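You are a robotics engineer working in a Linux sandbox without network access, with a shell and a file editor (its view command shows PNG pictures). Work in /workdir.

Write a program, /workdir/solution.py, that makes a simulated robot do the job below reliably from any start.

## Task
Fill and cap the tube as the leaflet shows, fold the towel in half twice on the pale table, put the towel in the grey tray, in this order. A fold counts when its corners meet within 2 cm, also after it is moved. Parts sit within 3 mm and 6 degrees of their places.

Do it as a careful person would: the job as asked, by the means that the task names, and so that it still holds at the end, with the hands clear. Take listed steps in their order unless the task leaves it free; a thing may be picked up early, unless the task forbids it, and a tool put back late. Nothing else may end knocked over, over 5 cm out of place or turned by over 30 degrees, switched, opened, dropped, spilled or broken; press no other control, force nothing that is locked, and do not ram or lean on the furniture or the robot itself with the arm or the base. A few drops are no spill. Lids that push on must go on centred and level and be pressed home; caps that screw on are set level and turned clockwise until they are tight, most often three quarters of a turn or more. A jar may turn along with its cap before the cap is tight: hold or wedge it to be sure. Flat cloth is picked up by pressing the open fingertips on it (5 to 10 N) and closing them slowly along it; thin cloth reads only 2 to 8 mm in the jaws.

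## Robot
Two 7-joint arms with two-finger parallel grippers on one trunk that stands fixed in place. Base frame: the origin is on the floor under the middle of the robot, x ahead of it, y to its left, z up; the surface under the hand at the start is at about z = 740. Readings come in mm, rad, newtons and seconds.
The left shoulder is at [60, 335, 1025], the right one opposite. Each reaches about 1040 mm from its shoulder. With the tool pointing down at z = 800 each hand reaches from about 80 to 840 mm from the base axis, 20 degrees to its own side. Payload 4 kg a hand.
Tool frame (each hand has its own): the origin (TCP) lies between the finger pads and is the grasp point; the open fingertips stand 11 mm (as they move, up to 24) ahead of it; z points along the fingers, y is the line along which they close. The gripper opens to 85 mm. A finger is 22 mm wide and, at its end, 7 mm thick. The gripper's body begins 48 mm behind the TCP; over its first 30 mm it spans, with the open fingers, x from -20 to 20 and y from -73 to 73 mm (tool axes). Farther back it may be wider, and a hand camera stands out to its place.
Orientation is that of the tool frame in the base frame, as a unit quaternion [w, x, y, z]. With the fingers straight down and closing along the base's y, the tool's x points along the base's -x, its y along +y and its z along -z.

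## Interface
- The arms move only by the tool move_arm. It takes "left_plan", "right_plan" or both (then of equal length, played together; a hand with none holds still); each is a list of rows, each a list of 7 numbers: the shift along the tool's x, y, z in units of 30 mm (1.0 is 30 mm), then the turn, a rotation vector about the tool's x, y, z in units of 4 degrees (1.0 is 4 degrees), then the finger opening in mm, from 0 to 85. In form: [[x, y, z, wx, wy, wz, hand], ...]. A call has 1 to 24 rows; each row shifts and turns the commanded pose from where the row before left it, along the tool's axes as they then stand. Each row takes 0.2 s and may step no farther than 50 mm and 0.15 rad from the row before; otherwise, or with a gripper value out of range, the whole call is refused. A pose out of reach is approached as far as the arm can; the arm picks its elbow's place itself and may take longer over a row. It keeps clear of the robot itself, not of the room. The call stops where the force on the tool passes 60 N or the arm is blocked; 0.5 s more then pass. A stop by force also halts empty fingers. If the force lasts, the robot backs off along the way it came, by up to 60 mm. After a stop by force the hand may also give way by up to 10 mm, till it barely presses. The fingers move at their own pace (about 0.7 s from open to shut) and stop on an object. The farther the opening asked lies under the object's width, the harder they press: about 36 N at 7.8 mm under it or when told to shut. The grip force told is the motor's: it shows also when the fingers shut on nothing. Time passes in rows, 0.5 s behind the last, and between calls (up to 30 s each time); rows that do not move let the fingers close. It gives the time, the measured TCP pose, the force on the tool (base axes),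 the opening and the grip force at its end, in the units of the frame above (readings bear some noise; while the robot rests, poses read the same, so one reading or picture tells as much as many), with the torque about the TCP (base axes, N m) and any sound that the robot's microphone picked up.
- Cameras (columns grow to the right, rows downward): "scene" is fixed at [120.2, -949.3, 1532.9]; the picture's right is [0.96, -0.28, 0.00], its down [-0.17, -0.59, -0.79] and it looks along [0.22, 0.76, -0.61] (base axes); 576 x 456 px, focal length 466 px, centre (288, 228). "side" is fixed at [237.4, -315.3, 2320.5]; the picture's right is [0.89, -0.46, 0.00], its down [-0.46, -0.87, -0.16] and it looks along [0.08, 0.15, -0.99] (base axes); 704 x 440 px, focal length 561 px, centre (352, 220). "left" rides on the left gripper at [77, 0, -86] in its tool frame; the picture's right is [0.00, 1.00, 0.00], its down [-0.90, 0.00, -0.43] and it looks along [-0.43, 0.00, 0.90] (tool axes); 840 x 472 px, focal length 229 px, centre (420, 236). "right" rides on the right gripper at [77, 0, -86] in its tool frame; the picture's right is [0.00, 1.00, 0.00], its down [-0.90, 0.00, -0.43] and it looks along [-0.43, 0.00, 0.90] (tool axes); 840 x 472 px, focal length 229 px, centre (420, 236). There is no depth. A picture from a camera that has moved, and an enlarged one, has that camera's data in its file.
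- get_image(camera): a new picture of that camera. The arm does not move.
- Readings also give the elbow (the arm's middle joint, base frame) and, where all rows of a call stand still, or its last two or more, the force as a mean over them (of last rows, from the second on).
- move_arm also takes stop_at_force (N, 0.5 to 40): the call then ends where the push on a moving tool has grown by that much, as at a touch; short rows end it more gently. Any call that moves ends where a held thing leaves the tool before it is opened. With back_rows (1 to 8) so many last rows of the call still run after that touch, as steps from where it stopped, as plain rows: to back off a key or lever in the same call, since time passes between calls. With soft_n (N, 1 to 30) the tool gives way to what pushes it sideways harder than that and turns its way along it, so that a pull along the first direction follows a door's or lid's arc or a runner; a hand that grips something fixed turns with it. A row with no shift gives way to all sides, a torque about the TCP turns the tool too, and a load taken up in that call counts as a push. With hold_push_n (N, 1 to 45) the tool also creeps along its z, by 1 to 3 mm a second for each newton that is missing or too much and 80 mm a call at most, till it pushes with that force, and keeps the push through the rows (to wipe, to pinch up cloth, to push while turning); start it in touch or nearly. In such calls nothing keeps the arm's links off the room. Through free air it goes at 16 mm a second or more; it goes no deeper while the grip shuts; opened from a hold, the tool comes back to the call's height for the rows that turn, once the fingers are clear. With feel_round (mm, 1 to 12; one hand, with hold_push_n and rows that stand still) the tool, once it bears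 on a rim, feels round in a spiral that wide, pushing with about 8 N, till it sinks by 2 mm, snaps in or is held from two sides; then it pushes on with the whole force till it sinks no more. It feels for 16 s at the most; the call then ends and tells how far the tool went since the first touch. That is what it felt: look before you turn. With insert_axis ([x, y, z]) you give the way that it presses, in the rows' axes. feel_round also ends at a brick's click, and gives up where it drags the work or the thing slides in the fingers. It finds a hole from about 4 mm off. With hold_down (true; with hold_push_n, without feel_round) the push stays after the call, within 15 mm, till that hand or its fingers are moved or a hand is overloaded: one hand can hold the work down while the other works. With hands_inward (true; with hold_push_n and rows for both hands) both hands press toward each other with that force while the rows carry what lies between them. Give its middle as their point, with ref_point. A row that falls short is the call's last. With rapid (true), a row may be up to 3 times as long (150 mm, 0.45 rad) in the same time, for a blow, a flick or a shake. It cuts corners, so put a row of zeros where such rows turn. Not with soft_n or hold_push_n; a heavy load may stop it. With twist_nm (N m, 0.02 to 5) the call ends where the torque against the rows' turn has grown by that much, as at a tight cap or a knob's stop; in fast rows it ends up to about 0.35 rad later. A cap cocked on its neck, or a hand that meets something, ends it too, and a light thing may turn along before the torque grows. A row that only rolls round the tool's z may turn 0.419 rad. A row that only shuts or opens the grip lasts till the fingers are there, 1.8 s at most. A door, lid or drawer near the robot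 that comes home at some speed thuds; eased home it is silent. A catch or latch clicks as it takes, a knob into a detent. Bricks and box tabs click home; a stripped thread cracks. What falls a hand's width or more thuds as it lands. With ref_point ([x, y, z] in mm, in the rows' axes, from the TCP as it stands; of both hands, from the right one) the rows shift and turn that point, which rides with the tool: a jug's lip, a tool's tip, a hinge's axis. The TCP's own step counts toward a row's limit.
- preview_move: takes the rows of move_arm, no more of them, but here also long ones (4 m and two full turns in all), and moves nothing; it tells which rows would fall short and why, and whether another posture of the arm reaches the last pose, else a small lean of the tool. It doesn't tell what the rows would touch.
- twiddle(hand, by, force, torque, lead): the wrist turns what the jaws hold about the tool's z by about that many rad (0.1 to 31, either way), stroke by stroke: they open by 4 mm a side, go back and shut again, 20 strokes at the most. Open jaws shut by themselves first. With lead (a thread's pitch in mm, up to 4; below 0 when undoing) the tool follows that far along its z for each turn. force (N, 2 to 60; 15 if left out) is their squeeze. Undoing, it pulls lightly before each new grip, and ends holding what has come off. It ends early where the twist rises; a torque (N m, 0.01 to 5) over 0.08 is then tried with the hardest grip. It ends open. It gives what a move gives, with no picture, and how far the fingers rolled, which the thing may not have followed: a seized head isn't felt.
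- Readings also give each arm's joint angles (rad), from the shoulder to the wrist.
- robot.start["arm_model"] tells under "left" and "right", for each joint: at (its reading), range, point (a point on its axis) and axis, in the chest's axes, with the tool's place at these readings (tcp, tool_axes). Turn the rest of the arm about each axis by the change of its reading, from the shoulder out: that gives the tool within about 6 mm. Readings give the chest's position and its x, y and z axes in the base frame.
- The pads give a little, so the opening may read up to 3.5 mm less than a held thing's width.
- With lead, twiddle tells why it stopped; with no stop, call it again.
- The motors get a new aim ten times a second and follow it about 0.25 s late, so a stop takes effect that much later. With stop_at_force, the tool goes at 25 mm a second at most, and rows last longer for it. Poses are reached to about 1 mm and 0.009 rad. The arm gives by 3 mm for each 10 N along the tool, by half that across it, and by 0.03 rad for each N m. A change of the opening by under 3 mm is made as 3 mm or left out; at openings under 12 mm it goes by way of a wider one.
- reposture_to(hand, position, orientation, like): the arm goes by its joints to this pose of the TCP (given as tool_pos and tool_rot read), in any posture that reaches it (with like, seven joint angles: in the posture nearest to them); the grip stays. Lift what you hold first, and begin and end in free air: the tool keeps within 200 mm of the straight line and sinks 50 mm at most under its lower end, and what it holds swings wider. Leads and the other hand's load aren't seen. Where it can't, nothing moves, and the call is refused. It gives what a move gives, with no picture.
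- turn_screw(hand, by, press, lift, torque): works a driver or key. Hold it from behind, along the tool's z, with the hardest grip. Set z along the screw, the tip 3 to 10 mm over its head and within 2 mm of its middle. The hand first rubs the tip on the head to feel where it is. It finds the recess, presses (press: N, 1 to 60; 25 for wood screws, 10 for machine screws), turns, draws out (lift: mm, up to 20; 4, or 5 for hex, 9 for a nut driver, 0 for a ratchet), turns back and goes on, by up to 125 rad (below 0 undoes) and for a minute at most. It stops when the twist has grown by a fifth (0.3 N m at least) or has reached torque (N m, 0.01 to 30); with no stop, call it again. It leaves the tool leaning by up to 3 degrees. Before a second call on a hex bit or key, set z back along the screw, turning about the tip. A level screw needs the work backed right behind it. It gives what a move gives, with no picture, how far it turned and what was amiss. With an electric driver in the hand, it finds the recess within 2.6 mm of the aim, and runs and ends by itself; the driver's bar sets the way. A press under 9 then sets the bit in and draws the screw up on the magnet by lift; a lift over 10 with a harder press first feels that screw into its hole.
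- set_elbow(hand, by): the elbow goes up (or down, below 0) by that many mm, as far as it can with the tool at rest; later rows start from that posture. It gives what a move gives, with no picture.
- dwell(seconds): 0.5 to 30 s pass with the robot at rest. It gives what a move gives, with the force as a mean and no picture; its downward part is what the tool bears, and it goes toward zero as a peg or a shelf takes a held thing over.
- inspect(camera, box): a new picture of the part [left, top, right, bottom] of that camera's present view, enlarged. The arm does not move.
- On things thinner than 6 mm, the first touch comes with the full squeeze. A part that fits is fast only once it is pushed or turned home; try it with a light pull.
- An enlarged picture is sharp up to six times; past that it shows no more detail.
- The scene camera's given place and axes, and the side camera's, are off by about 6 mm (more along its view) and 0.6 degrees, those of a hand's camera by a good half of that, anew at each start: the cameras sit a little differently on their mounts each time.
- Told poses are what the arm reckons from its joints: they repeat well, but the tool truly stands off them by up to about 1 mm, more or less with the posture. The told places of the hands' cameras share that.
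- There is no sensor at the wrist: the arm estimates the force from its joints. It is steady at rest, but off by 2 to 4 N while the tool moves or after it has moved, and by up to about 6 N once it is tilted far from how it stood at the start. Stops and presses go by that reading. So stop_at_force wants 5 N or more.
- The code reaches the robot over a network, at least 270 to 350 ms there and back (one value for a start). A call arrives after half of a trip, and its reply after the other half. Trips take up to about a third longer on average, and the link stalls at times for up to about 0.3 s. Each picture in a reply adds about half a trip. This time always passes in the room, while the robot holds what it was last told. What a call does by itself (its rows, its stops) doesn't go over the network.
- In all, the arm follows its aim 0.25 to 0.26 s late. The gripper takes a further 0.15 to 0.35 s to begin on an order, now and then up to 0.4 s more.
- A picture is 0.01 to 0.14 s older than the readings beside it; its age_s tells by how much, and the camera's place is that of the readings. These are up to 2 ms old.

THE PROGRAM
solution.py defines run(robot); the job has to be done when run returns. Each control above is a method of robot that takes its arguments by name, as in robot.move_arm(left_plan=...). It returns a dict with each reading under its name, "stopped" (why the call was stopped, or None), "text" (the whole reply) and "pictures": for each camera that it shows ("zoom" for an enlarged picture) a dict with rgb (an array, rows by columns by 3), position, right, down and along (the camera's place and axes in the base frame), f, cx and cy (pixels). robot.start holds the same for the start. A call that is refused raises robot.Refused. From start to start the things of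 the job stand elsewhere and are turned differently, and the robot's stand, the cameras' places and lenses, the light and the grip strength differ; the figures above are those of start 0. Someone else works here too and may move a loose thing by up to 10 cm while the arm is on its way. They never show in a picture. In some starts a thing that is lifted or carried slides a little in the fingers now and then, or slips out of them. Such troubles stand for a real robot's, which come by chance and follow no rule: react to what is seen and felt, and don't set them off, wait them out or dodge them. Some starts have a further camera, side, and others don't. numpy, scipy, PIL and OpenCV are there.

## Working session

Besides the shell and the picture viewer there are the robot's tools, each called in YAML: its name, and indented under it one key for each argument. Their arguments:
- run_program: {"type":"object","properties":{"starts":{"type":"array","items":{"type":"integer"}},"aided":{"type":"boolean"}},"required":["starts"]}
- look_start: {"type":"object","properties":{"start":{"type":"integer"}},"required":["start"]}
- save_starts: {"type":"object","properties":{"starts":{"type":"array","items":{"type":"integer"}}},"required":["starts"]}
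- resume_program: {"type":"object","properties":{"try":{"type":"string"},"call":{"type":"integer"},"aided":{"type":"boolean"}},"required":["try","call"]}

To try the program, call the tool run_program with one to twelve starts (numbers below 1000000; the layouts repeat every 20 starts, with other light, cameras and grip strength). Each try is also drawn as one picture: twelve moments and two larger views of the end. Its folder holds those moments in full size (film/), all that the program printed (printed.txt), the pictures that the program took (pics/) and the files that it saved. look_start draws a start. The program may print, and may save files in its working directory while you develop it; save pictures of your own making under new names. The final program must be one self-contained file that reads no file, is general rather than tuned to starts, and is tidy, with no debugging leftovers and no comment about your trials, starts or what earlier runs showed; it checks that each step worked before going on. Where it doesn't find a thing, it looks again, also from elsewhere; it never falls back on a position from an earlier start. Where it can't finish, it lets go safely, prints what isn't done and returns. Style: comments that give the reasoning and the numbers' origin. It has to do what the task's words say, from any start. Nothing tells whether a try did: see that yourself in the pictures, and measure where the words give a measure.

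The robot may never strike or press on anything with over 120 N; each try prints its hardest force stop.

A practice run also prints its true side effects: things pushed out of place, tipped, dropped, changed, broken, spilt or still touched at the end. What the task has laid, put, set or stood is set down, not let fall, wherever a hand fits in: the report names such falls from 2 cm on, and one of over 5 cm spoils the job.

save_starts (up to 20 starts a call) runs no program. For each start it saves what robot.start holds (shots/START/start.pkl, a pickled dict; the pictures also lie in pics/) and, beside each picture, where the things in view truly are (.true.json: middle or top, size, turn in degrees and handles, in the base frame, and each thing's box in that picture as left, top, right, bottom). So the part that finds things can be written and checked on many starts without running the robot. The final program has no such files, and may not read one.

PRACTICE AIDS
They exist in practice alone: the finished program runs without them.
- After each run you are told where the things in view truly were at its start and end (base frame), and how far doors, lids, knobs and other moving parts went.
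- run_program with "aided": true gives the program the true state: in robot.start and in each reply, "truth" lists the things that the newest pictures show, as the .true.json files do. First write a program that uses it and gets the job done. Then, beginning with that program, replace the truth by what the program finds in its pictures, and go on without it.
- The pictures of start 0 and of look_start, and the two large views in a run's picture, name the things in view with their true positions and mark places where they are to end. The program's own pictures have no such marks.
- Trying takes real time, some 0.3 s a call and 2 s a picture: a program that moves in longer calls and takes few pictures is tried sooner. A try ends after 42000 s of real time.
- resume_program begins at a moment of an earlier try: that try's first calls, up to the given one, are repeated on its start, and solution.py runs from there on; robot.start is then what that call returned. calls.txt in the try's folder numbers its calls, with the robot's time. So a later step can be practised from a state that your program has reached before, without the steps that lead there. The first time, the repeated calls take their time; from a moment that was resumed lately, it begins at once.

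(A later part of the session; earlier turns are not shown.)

run_program:
  starts: [63,71,74,75,76,77,78,79,80,81,82,88]
  aided: true

```text
start 63: the program ran to its end; ended at 328 s after 122 calls; force stops 0; side effects: none; picture: runs/037_start63/film.png
truly, at the start (base frame, mm): clear tube middle [545.0, 127.0, 837.0], turned -50.0 degrees; practice shuttle middle [357.0, 282.0, 790.0], turned 83.0 degrees; practice shuttle middle [486.0, 328.0, 787.0], turned -88.0 degrees; practice shuttle middle [556.0, 256.0, 790.0], turned 83.0 degrees; practice shuttle middle [443.0, 168.0, 790.0], turned 83.0 degrees; pull cap middle [340.0, 181.0, 761.0], turned 83.0 degrees; towel middle [452.0, -79.0, 762.0], its own corners [[365.0, -63.0, 743.0], [446.0, -25.0, 744.0], [437.0, 15.0, 770.0], [530.0, -229.0, 764.0]], 26% lying open; pale table top [665.0, -125.0, 740.0], turned -90.0 degrees; grey tray top [427.0, -510.0, 744.0], turned 88.0 degrees; shuttle board middle [450.0, 217.0, 746.0], turned -97.0 degrees
truly, at the end (base frame, mm): clear tube middle [545.0, 127.0, 837.0], turned -50.0 degrees; practice shuttle middle [357.0, 282.0, 790.0], turned 83.0 degrees; practice shuttle middle [486.0, 328.0, 787.0], turned -88.0 degrees; practice shuttle middle [556.0, 256.0, 790.0], turned 83.0 degrees; practice shuttle middle [443.0, 168.0, 790.0], turned 83.0 degrees; pull cap middle [340.0, 181.0, 761.0], turned 83.0 degrees; towel middle [426.0, -314.0, 759.0], its own corners [[502.0, -329.0, 743.0], [505.0, -298.0, 743.0], [388.0, -239.0, 743.0], [319.0, -226.0, 743.0]], 29% lying open; pale table top [665.0, -125.0, 740.0], turned -90.0 degrees; grey tray top [427.0, -510.0, 744.0], turned 88.0 degrees; grey tray middle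 [427.0, -510.0, 755.0], turned -92.0 degrees; shuttle board middle [450.0, 217.0, 746.0], turned -97.0 degrees; tube leaflet middle [834.0, -24.0, 873.0], turned -93.0 degrees
EXC Failed('the towel could not be spread')

start 71: the program ran to its end; ended at 185 s after 85 calls; force stops 0; side effects: none; picture: runs/037_start71/film.png
truly, at the start (base frame, mm): clear tube middle [514.0, 175.0, 837.0], turned -79.0 degrees; practice shuttle middle [273.0, 261.0, 790.0], turned 64.0 degrees; practice shuttle middle [371.0, 309.0, 788.0], turned 31.0 degrees; practice shuttle middle [485.0, 302.0, 790.0], turned 1.0 degrees; practice shuttle middle [429.0, 130.0, 790.0], turned -94.0 degrees; pull cap middle [313.0, 125.0, 761.0], turned 101.0 degrees; towel middle [435.0, -179.0, 761.0], its own corners [[340.0, -178.0, 743.0], [409.0, -121.0, 744.0], [402.0, -96.0, 759.0], [559.0, -293.0, 748.0]], 27% lying open; pale table top [615.0, -125.0, 740.0], turned -90.0 degrees; grey tray top [398.0, -515.0, 744.0], turned 88.0 degrees; shuttle board middle [403.0, 203.0, 746.0], turned -79.0 degrees; tube leaflet middle [698.0, -207.0, 873.0], turned -90.0 degrees
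truly, at the end (base frame, mm): clear tube middle [514.0, 175.0, 837.0], turned -79.0 degrees; practice shuttle middle [273.0, 261.0, 790.0], turned 64.0 degrees; practice shuttle middle [371.0, 309.0, 788.0], turned 31.0 degrees; practice shuttle middle [485.0, 302.0, 790.0], turned 1.0 degrees; practice shuttle middle [429.0, 130.0, 790.0], turned -94.0 degrees; pull cap middle [313.0, 125.0, 761.0], turned 101.0 degrees; towel middle [425.0, -99.0, 747.0], its own corners [[362.0, -230.0, 768.0], [380.0, 33.0, 769.0], [312.0, 33.0, 743.0], [311.0, -239.0, 745.0]], 51% lying open; pale table top [615.0, -125.0, 740.0], turned -90.0 degrees; grey tray top [398.0, -515.0, 744.0], turned 88.0 degrees; shuttle board middle [403.0, 203.0, 746.0], turned -79.0 degrees; tube leaflet middle [698.0, -207.0, 873.0], turned -90.0 degrees
EXC Amiss('the towel does not lie folded edge on edge')

start 74: the program ran to its end; ended at 476 s after 200 calls; force stops 0; side effects: none; picture: runs/037_start74/film.png
truly, at the start (base frame, mm): clear tube middle [449.0, 117.0, 835.0], turned 77.0 degrees; practice shuttle middle [269.0, 289.0, 790.0], turned 89.0 degrees; practice shuttle middle [356.0, 329.0, 790.0], turned 60.0 degrees; practice shuttle middle [465.0, 318.0, 790.0], turned -156.0 degrees; practice shuttle middle [359.0, 235.0, 790.0], turned -160.0 degrees; pull cap middle [264.0, 187.0, 761.0], turned 89.0 degrees; towel middle [480.0, -131.0, 762.0], its own corners [[391.0, -133.0, 743.0], [465.0, -79.0, 743.0], [443.0, -48.0, 774.0], [597.0, -256.0, 751.0]], 25% lying open; pale table top [615.0, -125.0, 740.0], turned -90.0 degrees; grey tray top [387.0, -486.0, 744.0], turned 90.0 degrees; tube leaflet middle [684.0, -75.0, 873.0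], turned -79.0 degrees; shuttle board middle [368.0, 235.0, 746.0], turned -91.0 degrees
truly, at the end (base frame, mm): clear tube middle [450.0, 184.0, 837.0], turned 77.0 degrees; practice shuttle middle [269.0, 289.0, 790.0], turned 89.0 degrees; practice shuttle middle [356.0, 329.0, 790.0], turned 60.0 degrees; practice shuttle middle [465.0, 318.0, 790.0], turned -156.0 degrees; practice shuttle middle [359.0, 235.0, 790.0], turned -160.0 degrees; pull cap middle [264.0, 187.0, 761.0], turned 89.0 degrees; towel middle [337.0, -48.0, 754.0], its own corners [[248.0, 34.0, 743.0], [244.0, 40.0, 748.0], [241.0, 27.0, 754.0], [265.0, -31.0, 743.0]], 27% lying open; pale table top [615.0, -125.0, 740.0], turned -90.0 degrees; grey tray top [387.0, -486.0, 744.0], turned 90.0 degrees; grey tray middle [387.0, -486.0, 755.0], turned -90.0 degrees; tube leaflet middle [684.0, -75.0, 873.0], turned -79.0 degrees; shuttle board middle [368.0, 235.0, 746.0], turned -91.0 degrees

start 75: the program ran to its end; ended at 467 s after 191 calls; force stops 0; side effects: none; picture: runs/037_start75/film.png
truly, at the start (base frame, mm): clear tube middle [523.0, 136.0, 837.0], turned -134.0 degrees; practice shuttle middle [301.0, 292.0, 790.0], turned -48.0 degrees; practice shuttle middle [426.0, 293.0, 790.0], turned 4.0 degrees; practice shuttle middle [519.0, 253.0, 790.0], turned 90.0 degrees; practice shuttle middle [420.0, 150.0, 790.0], turned 90.0 degrees; pull cap middle [316.0, 149.0, 761.0], turned 90.0 degrees; towel middle [431.0, -96.0, 762.0], its own corners [[343.0, -96.0, 743.0], [416.0, -44.0, 743.0], [402.0, -17.0, 779.0], [520.0, -237.0, 747.0]], 26% lying open; pale table top [615.0, -125.0, 740.0], turned -90.0 degrees; grey tray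 top [411.0, -484.0, 744.0], turned 83.0 degrees; shuttle board middle [420.0, 200.0, 746.0], turned -90.0 degrees
truly, at the end (base frame, mm): clear tube middle [523.0, 136.0, 837.0], turned -134.0 degrees; practice shuttle middle [301.0, 292.0, 790.0], turned -48.0 degrees; practice shuttle middle [426.0, 293.0, 790.0], turned 4.0 degrees; practice shuttle middle [519.0, 253.0, 790.0], turned 90.0 degrees; practice shuttle middle [420.0, 150.0, 790.0], turned 90.0 degrees; pull cap middle [316.0, 149.0, 761.0], turned 90.0 degrees; towel middle [403.0, -90.0, 753.0], its own corners [[311.0, -18.0, 743.0], [299.0, -16.0, 746.0], [292.0, -20.0, 751.0], [323.0, -65.0, 743.0]], 28% lying open; pale table top [615.0, -125.0, 740.0], turned -90.0 degrees; grey tray top [411.0, -484.0, 744.0], turned 83.0 degrees; grey tray middle [411.0, -484.0, 755.0], turned -97.0 degrees; tube leaflet middle [734.0, -19.0, 873.0], turned -86.0 degrees; shuttle board middle [420.0, 200.0, 746.0], turned -90.0 degrees

start 76: the program ran to its end; ended at 382 s after 146 calls; force stops 0; side effects: none; picture: runs/037_start76/film.png
truly, at the start (base frame, mm): clear tube middle [504.0, 127.0, 837.0], turned -93.0 degrees; practice shuttle middle [306.0, 275.0, 790.0], turned 110.0 degrees; practice shuttle middle [427.0, 295.0, 787.0], turned -74.0 degrees; practice shuttle middle [522.0, 268.0, 790.0], turned 29.0 degrees; practice shuttle middle [419.0, 128.0, 790.0], turned -179.0 degrees; pull cap middle [292.0, 149.0, 761.0], turned -106.0 degrees; towel middle [424.0, -148.0, 761.0], its own corners [[330.0, -134.0, 743.0], [404.0, -87.0, 743.0], [406.0, -62.0, 760.0], [520.0, -284.0, 745.0]], 27% lying open; pale table top [615.0, -125.0, 740.0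], turned -90.0 degrees; grey tray top [381.0, -509.0, 744.0], turned 94.0 degrees; shuttle board middle [403.0, 182.0, 746.0], turned -93.0 degrees
truly, at the end (base frame, mm): clear tube middle [504.0, 127.0, 837.0], turned -93.0 degrees; practice shuttle middle [306.0, 275.0, 790.0], turned 110.0 degrees; practice shuttle middle [427.0, 295.0, 787.0], turned -74.0 degrees; practice shuttle middle [522.0, 268.0, 790.0], turned 29.0 degrees; practice shuttle middle [419.0, 128.0, 790.0], turned -179.0 degrees; pull cap middle [292.0, 149.0, 761.0], turned -106.0 degrees; towel middle [453.0, -357.0, 777.0], its own corners [[398.0, -292.0, 753.0], [467.0, -260.0, 748.0], [416.0, -375.0, 743.0], [466.0, -371.0, 745.0]], 19% lying open; pale table top [615.0, -125.0, 740.0], turned -90.0 degrees; grey tray top [381.0, -509.0, 744.0], turned 94.0 degrees; grey tray middle [381.0, -509.0, 755.0], turned -86.0 degrees; shuttle board middle [403.0, 182.0, 746.0], turned -93.0 degrees; tube leaflet middle [763.0, -55.0, 873.0], turned -86.0 degrees; red t-shirt middle [667.0, -694.0, 772.0], its own corners (two of the hem, then the upper outer ends) [[746.0, -690.0, 741.0], [674.0, -698.0, 741.0], [618.0, -596.0, 741.0], [722.0, -771.0, 741.0]], the middle of its top edge [583.0, -672.0, 745.0], 21% lying open
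EXC Failed('the towel could not be spread')

start 77: the program ran to its end; ended at 456 s after 189 calls; force stops 0; side effects: court towel is still touched; picture: runs/037_start77/film.png
truly, at the start (base frame, mm): clear tube middle [552.0, 242.0, 837.0], turned -93.0 degrees; practice shuttle middle [365.0, 363.0, 790.0], turned 137.0 degrees; practice shuttle middle [453.0, 349.0, 790.0], turned 87.0 degrees; practice shuttle middle [552.0, 385.0, 790.0], turned -152.0 degrees; practice shuttle middle [448.0, 247.0, 790.0], turned 87.0 degrees; pull cap middle [339.0, 235.0, 761.0], turned -32.0 degrees; towel middle [487.0, -25.0, 762.0], its own corners [[391.0, -44.0, 743.0], [440.0, 29.0, 743.0], [443.0, 53.0, 753.0], [626.0, -115.0, 750.0]], 27% lying open; pale table top [665.0, -25.0, 740.0], turned -90.0 degrees; grey tray top [451.0, -383.0, 744.0], turned 96.0 degrees; shuttle board middle [451.0, 297.0, 746.0], turned -93.0 degrees
truly, at the end (base frame, mm): clear tube middle [552.0, 242.0, 837.0], turned -93.0 degrees; practice shuttle middle [365.0, 363.0, 790.0], turned 137.0 degrees; practice shuttle middle [453.0, 349.0, 790.0], turned 87.0 degrees; practice shuttle middle [552.0, 385.0, 790.0], turned -152.0 degrees; practice shuttle middle [448.0, 247.0, 790.0], turned 87.0 degrees; pull cap middle [339.0, 235.0, 761.0], turned -32.0 degrees; towel middle [400.0, -231.0, 818.0], its own corners [[371.0, -96.0, 743.0], [439.0, -203.0, 743.0], [432.0, -309.0, 955.0], [407.0, -224.0, 772.0]], 28% lying open; pale table top [665.0, -25.0, 740.0], turned -90.0 degrees; grey tray top [451.0, -383.0, 744.0], turned 96.0 degrees; grey tray middle [451.0, -383.0, 755.0], turned -84.0 degrees; shuttle board middle [451.0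, 297.0, 746.0], turned -93.0 degrees

start 78: the program ran to its end; ended at 457 s after 197 calls; force stops 0; side effects: none; picture: runs/037_start78/film.png
truly, at the start (base frame, mm): clear tube middle [522.0, 161.0, 837.0], turned -90.0 degrees; practice shuttle middle [318.0, 263.0, 790.0], turned 90.0 degrees; practice shuttle middle [419.0, 300.0, 790.0], turned 54.0 degrees; practice shuttle middle [531.0, 282.0, 790.0], turned -88.0 degrees; practice shuttle middle [428.0, 141.0, 790.0], turned -61.0 degrees; pull cap middle [314.0, 161.0, 761.0], turned 90.0 degrees; towel middle [389.0, -69.0, 762.0], its own corners [[306.0, -56.0, 743.0], [373.0, -11.0, 743.0], [371.0, 20.0, 767.0], [490.0, -209.0, 751.0]], 26% lying open; pale table top [615.0, -125.0, 740.0], turned -90.0 degrees; grey tray top [401.0, -498.0, 744.0], turned 88.0 degrees; tube leaflet middle [725.0, -63.0, 873.0], turned -80.0 degrees; shuttle board middle [418.0, 211.0, 746.0], turned -90.0 degrees
truly, at the end (base frame, mm): clear tube middle [522.0, 161.0, 837.0], turned -90.0 degrees; practice shuttle middle [318.0, 263.0, 790.0], turned 90.0 degrees; practice shuttle middle [419.0, 300.0, 790.0], turned 54.0 degrees; practice shuttle middle [531.0, 282.0, 790.0], turned -88.0 degrees; practice shuttle middle [428.0, 141.0, 790.0], turned -61.0 degrees; pull cap middle [314.0, 161.0, 761.0], turned 90.0 degrees; towel middle [400.0, -75.0, 755.0], its own corners [[352.0, -18.0, 743.0], [330.0, 7.0, 743.0], [314.0, 24.0, 754.0], [356.0, -141.0, 743.0]], 30% lying open; pale table top [615.0, -125.0, 740.0], turned -90.0 degrees; grey tray top [401.0, -498.0, 744.0], turned 88.0 degrees; grey tray middle [401.0, -498.0, 755.0], turned -92.0 degrees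; tube leaflet middle [725.0, -63.0, 873.0], turned -80.0 degrees; shuttle board middle [418.0, 211.0, 746.0], turned -90.0 degrees

start 79: the program ran to its end; ended at 325 s after 122 calls; force stops 0; side effects: none; picture: runs/037_start79/film.png
truly, at the start (base frame, mm): clear tube middle [474.0, 179.0, 837.0], turned -95.0 degrees; practice shuttle middle [279.0, 297.0, 790.0], turned 85.0 degrees; practice shuttle middle [378.0, 289.0, 790.0], turned 85.0 degrees; practice shuttle middle [502.0, 339.0, 788.0], turned -151.0 degrees; practice shuttle middle [375.0, 142.0, 790.0], turned 97.0 degrees; pull cap middle [267.0, 195.0, 761.0], turned 85.0 degrees; towel middle [444.0, -107.0, 761.0], its own corners [[354.0, -103.0, 743.0], [428.0, -50.0, 743.0], [429.0, -19.0, 756.0], [560.0, -228.0, 745.0]], 27% lying open; pale table top [615.0, -125.0, 740.0], turned -90.0 degrees; grey tray top [392.0, -486.0, 744.0], turned 75.0 degrees; shuttle board middle [374.0, 237.0, 746.0], turned -95.0 degrees; grey tray middle [392.0, -486.0, 755.0], turned -105.0 degrees
truly, at the end (base frame, mm): clear tube middle [474.0, 179.0, 837.0], turned -95.0 degrees; practice shuttle middle [279.0, 297.0, 790.0], turned 85.0 degrees; practice shuttle middle [378.0, 289.0, 790.0], turned 85.0 degrees; practice shuttle middle [502.0, 339.0, 788.0], turned -151.0 degrees; practice shuttle middle [375.0, 142.0, 790.0], turned 97.0 degrees; pull cap middle [267.0, 195.0, 761.0], turned 85.0 degrees; towel middle [471.0, -239.0, 764.0], its own corners [[434.0, -162.0, 743.0], [374.0, -352.0, 751.0], [464.0, -222.0, 743.0], [498.0, -239.0, 743.0]], 24% lying open; pale table top [615.0, -125.0, 740.0], turned -90.0 degrees; grey tray top [392.0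, -486.0, 744.0], turned 75.0 degrees; grey tray middle [392.0, -486.0, 755.0], turned -105.0 degrees; shuttle board middle [374.0, 237.0, 746.0], turned -95.0 degrees; tube leaflet middle [776.0, -57.0, 873.0], turned -73.0 degrees
EXC Failed('the towel could not be spread')

start 80: the program ran to its end; ended at 319 s after 141 calls; force stops 0; side effects: court towel is still touched; picture: runs/037_start80/film.png
truly, at the start (base frame, mm): clear tube middle [503.0, 201.0, 837.0], turned -99.0 degrees; practice shuttle middle [294.0, 255.0, 790.0], turned 95.0 degrees; practice shuttle middle [372.0, 285.0, 790.0], turned -165.0 degrees; practice shuttle middle [462.0, 306.0, 790.0], turned -138.0 degrees; practice shuttle middle [403.0, 163.0, 790.0], turned 95.0 degrees; pull cap middle [299.0, 153.0, 761.0], turned 95.0 degrees; towel middle [338.0, -124.0, 761.0], its own corners [[247.0, -118.0, 743.0], [323.0, -68.0, 743.0], [306.0, -39.0, 774.0], [440.0, -260.0, 754.0]], 25% lying open; pale table top [615.0, -125.0, 740.0], turned -90.0 degrees; grey tray top [419.0, -487.0, 744.0], turned 91.0 degrees; shuttle board middle [398.0, 213.0, 746.0], turned -85.0 degrees; tube leaflet middle [743.0, -179.0, 873.0], turned -89.0 degrees
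truly, at the end (base frame, mm): clear tube middle [503.0, 201.0, 837.0], turned -99.0 degrees; practice shuttle middle [294.0, 255.0, 790.0], turned 95.0 degrees; practice shuttle middle [372.0, 285.0, 790.0], turned -165.0 degrees; practice shuttle middle [462.0, 306.0, 790.0], turned -138.0 degrees; practice shuttle middle [403.0, 163.0, 790.0], turned 95.0 degrees; pull cap middle [299.0, 153.0, 761.0], turned 95.0 degrees; towel middle [419.0, -312.0, 821.0], its own corners [[402.0, -129.0, 743.0], [343.0, -305.0, 747.0], [442.0, -354.0, 944.0], [379.0, -302.0, 770.0]], 23% lying open; pale table top [615.0, -125.0, 740.0], turned -90.0 degrees; grey tray top [419.0, -487.0, 744.0], turned 91.0 degrees; grey tray middle [419.0, -487.0, 755.0], turned -89.0 degrees; shuttle board middle [398.0, 213.0, 746.0], turned -85.0 degrees; tube leaflet middle [743.0, -179.0, 873.0], turned -89.0 degrees

start 81: the program ran to its end; ended at 496 s after 213 calls; force stops 0; side effects: court towel is still touched; picture: runs/037_start81/film.png
truly, at the start (base frame, mm): clear tube middle [470.0, 105.0, 835.0], turned -22.0 degrees; practice shuttle middle [287.0, 327.0, 790.0], turned -119.0 degrees; practice shuttle middle [401.0, 281.0, 790.0], turned 83.0 degrees; practice shuttle middle [497.0, 331.0, 787.0], turned -146.0 degrees; practice shuttle middle [388.0, 180.0, 790.0], turned 83.0 degrees; pull cap middle [285.0, 192.0, 761.0], turned 83.0 degrees; towel middle [370.0, -163.0, 762.0], its own corners [[273.0, -147.0, 744.0], [350.0, -103.0, 744.0], [354.0, -79.0, 764.0], [448.0, -313.0, 751.0]], 27% lying open; pale table top [615.0, -125.0, 740.0], turned -90.0 degrees; grey tray top [384.0, -503.0, 744.0], turned 90.0 degrees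; grey tray middle [384.0, -503.0, 755.0], turned -90.0 degrees; shuttle board middle [394.0, 230.0, 746.0], turned -97.0 degrees; tube leaflet middle [743.0, -94.0, 873.0], turned -75.0 degrees
truly, at the end (base frame, mm): clear tube middle [484.0, 168.0, 837.0], turned -23.0 degrees; practice shuttle middle [287.0, 327.0, 790.0], turned -119.0 degrees; practice shuttle middle [401.0, 281.0, 790.0], turned 83.0 degrees; practice shuttle middle [497.0, 331.0, 787.0], turned -146.0 degrees; practice shuttle middle [388.0, 180.0, 790.0], turned 83.0 degrees; pull cap middle [285.0, 192.0, 761.0], turned 83.0 degrees; towel middle [408.0, -342.0, 812.0], its own corners [[406.0, -160.0, 743.0], [347.0, -272.0, 743.0], [424.0, -380.0, 980.0], [389.0, -308.0, 774.0]], 25% lying open; pale table top [615.0, -125.0, 740.0], turned -90.0 degrees; grey tray top [384.0, -503.0, 744.0], turned 90.0 degrees; grey tray middle [384.0, -503.0, 755.0], turned -90.0 degrees; tube leaflet middle [743.0, -94.0, 873.0], turned -75.0 degrees; shuttle board middle [394.0, 230.0, 746.0], turned -97.0 degrees

start 82: the program ran to its end; ended at 380 s after 161 calls; force stops 0; side effects: court towel is still touched; picture: runs/037_start82/film.png
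truly, at the start (base frame, mm): clear tube middle [494.0, 158.0, 837.0], turned -95.0 degrees; practice shuttle middle [299.0, 277.0, 790.0], turned 85.0 degrees; practice shuttle middle [392.0, 298.0, 790.0], turned 143.0 degrees; practice shuttle middle [498.0, 260.0, 790.0], turned 85.0 degrees; practice shuttle middle [390.0, 167.0, 790.0], turned 85.0 degrees; pull cap middle [293.0, 115.0, 759.0], turned -92.0 degrees; towel middle [391.0, -144.0, 762.0], its own corners [[302.0, -143.0, 743.0], [372.0, -91.0, 744.0], [358.0, -55.0, 769.0], [507.0, -269.0, 758.0]], 26% lying open; pale table top [615.0, -125.0, 740.0], turned -90.0 degrees; grey tray top [400.0, -482.0, 744.0], turned 91.0 degrees; shuttle board middle [394.0, 217.0, 746.0], turned -95.0 degrees
truly, at the end (base frame, mm): clear tube middle [494.0, 158.0, 837.0], turned -95.0 degrees; practice shuttle middle [299.0, 277.0, 790.0], turned 85.0 degrees; practice shuttle middle [392.0, 298.0, 790.0], turned 143.0 degrees; practice shuttle middle [498.0, 260.0, 790.0], turned 85.0 degrees; practice shuttle middle [390.0, 167.0, 790.0], turned 85.0 degrees; pull cap middle [293.0, 115.0, 759.0], turned -92.0 degrees; towel middle [392.0, -377.0, 881.0], its own corners [[342.0, -327.0, 794.0], [432.0, -356.0, 939.0], [428.0, -361.0, 977.0], [345.0, -355.0, 782.0]], 13% lying open; pale table top [615.0, -125.0, 740.0], turned -90.0 degrees; grey tray top [400.0, -482.0, 744.0], turned 91.0 degrees; grey tray middle [400.0, -482.0, 755.0], turned -89.0 degrees; tube leaflet middle [751.0, -83.0, 873.0], turned -108.0 degrees; shuttle board middle [394.0, 217.0, 746.0], turned -95.0 degrees

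start 88: the program ran to its end; ended at 207 s after 85 calls; force stops 0; side effects: none; picture: runs/037_start88/film.png
truly, at the start (base frame, mm): clear tube middle [563.0, 223.0, 837.0], turned -89.0 degrees; practice shuttle middle [357.0, 321.0, 790.0], turned 91.0 degrees; practice shuttle middle [457.0, 323.0, 790.0], turned 91.0 degrees; practice shuttle middle [555.0, 364.0, 790.0], turned 9.0 degrees; practice shuttle middle [464.0, 182.0, 790.0], turned 164.0 degrees; pull cap middle [355.0, 219.0, 761.0], turned 91.0 degrees; towel middle [429.0, -22.0, 761.0], its own corners [[334.0, -24.0, 743.0], [400.0, 33.0, 744.0], [399.0, 66.0, 747.0], [550.0, -137.0, 758.0]], 27% lying open; pale table top [665.0, -75.0, 740.0], turned -90.0 degrees; grey tray top [424.0, -439.0, 744.0], turned 94.0 degrees; shuttle board middle [458.0, 271.0, 746.0], turned -89.0 degrees
truly, at the end (base frame, mm): clear tube middle [563.0, 223.0, 837.0], turned -89.0 degrees; practice shuttle middle [357.0, 321.0, 790.0], turned 91.0 degrees; practice shuttle middle [457.0, 323.0, 790.0], turned 91.0 degrees; practice shuttle middle [555.0, 364.0, 790.0], turned 9.0 degrees; practice shuttle middle [464.0, 182.0, 790.0], turned 164.0 degrees; pull cap middle [355.0, 219.0, 761.0], turned 91.0 degrees; towel middle [416.0, -50.0, 747.0], its own corners [[352.0, 86.0, 776.0], [379.0, -185.0, 755.0], [317.0, -200.0, 743.0], [298.0, 79.0, 743.0]], 51% lying open; pale table top [665.0, -75.0, 740.0], turned -90.0 degrees; grey tray top [424.0, -439.0, 744.0], turned 94.0 degrees; shuttle board middle [458.0, 271.0, 746.0], turned -89.0 degrees; tube leaflet middle [774.0, -102.0, 873.0], turned -103.0 degrees
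EXC Amiss('the towel does not lie folded edge on edge')
```

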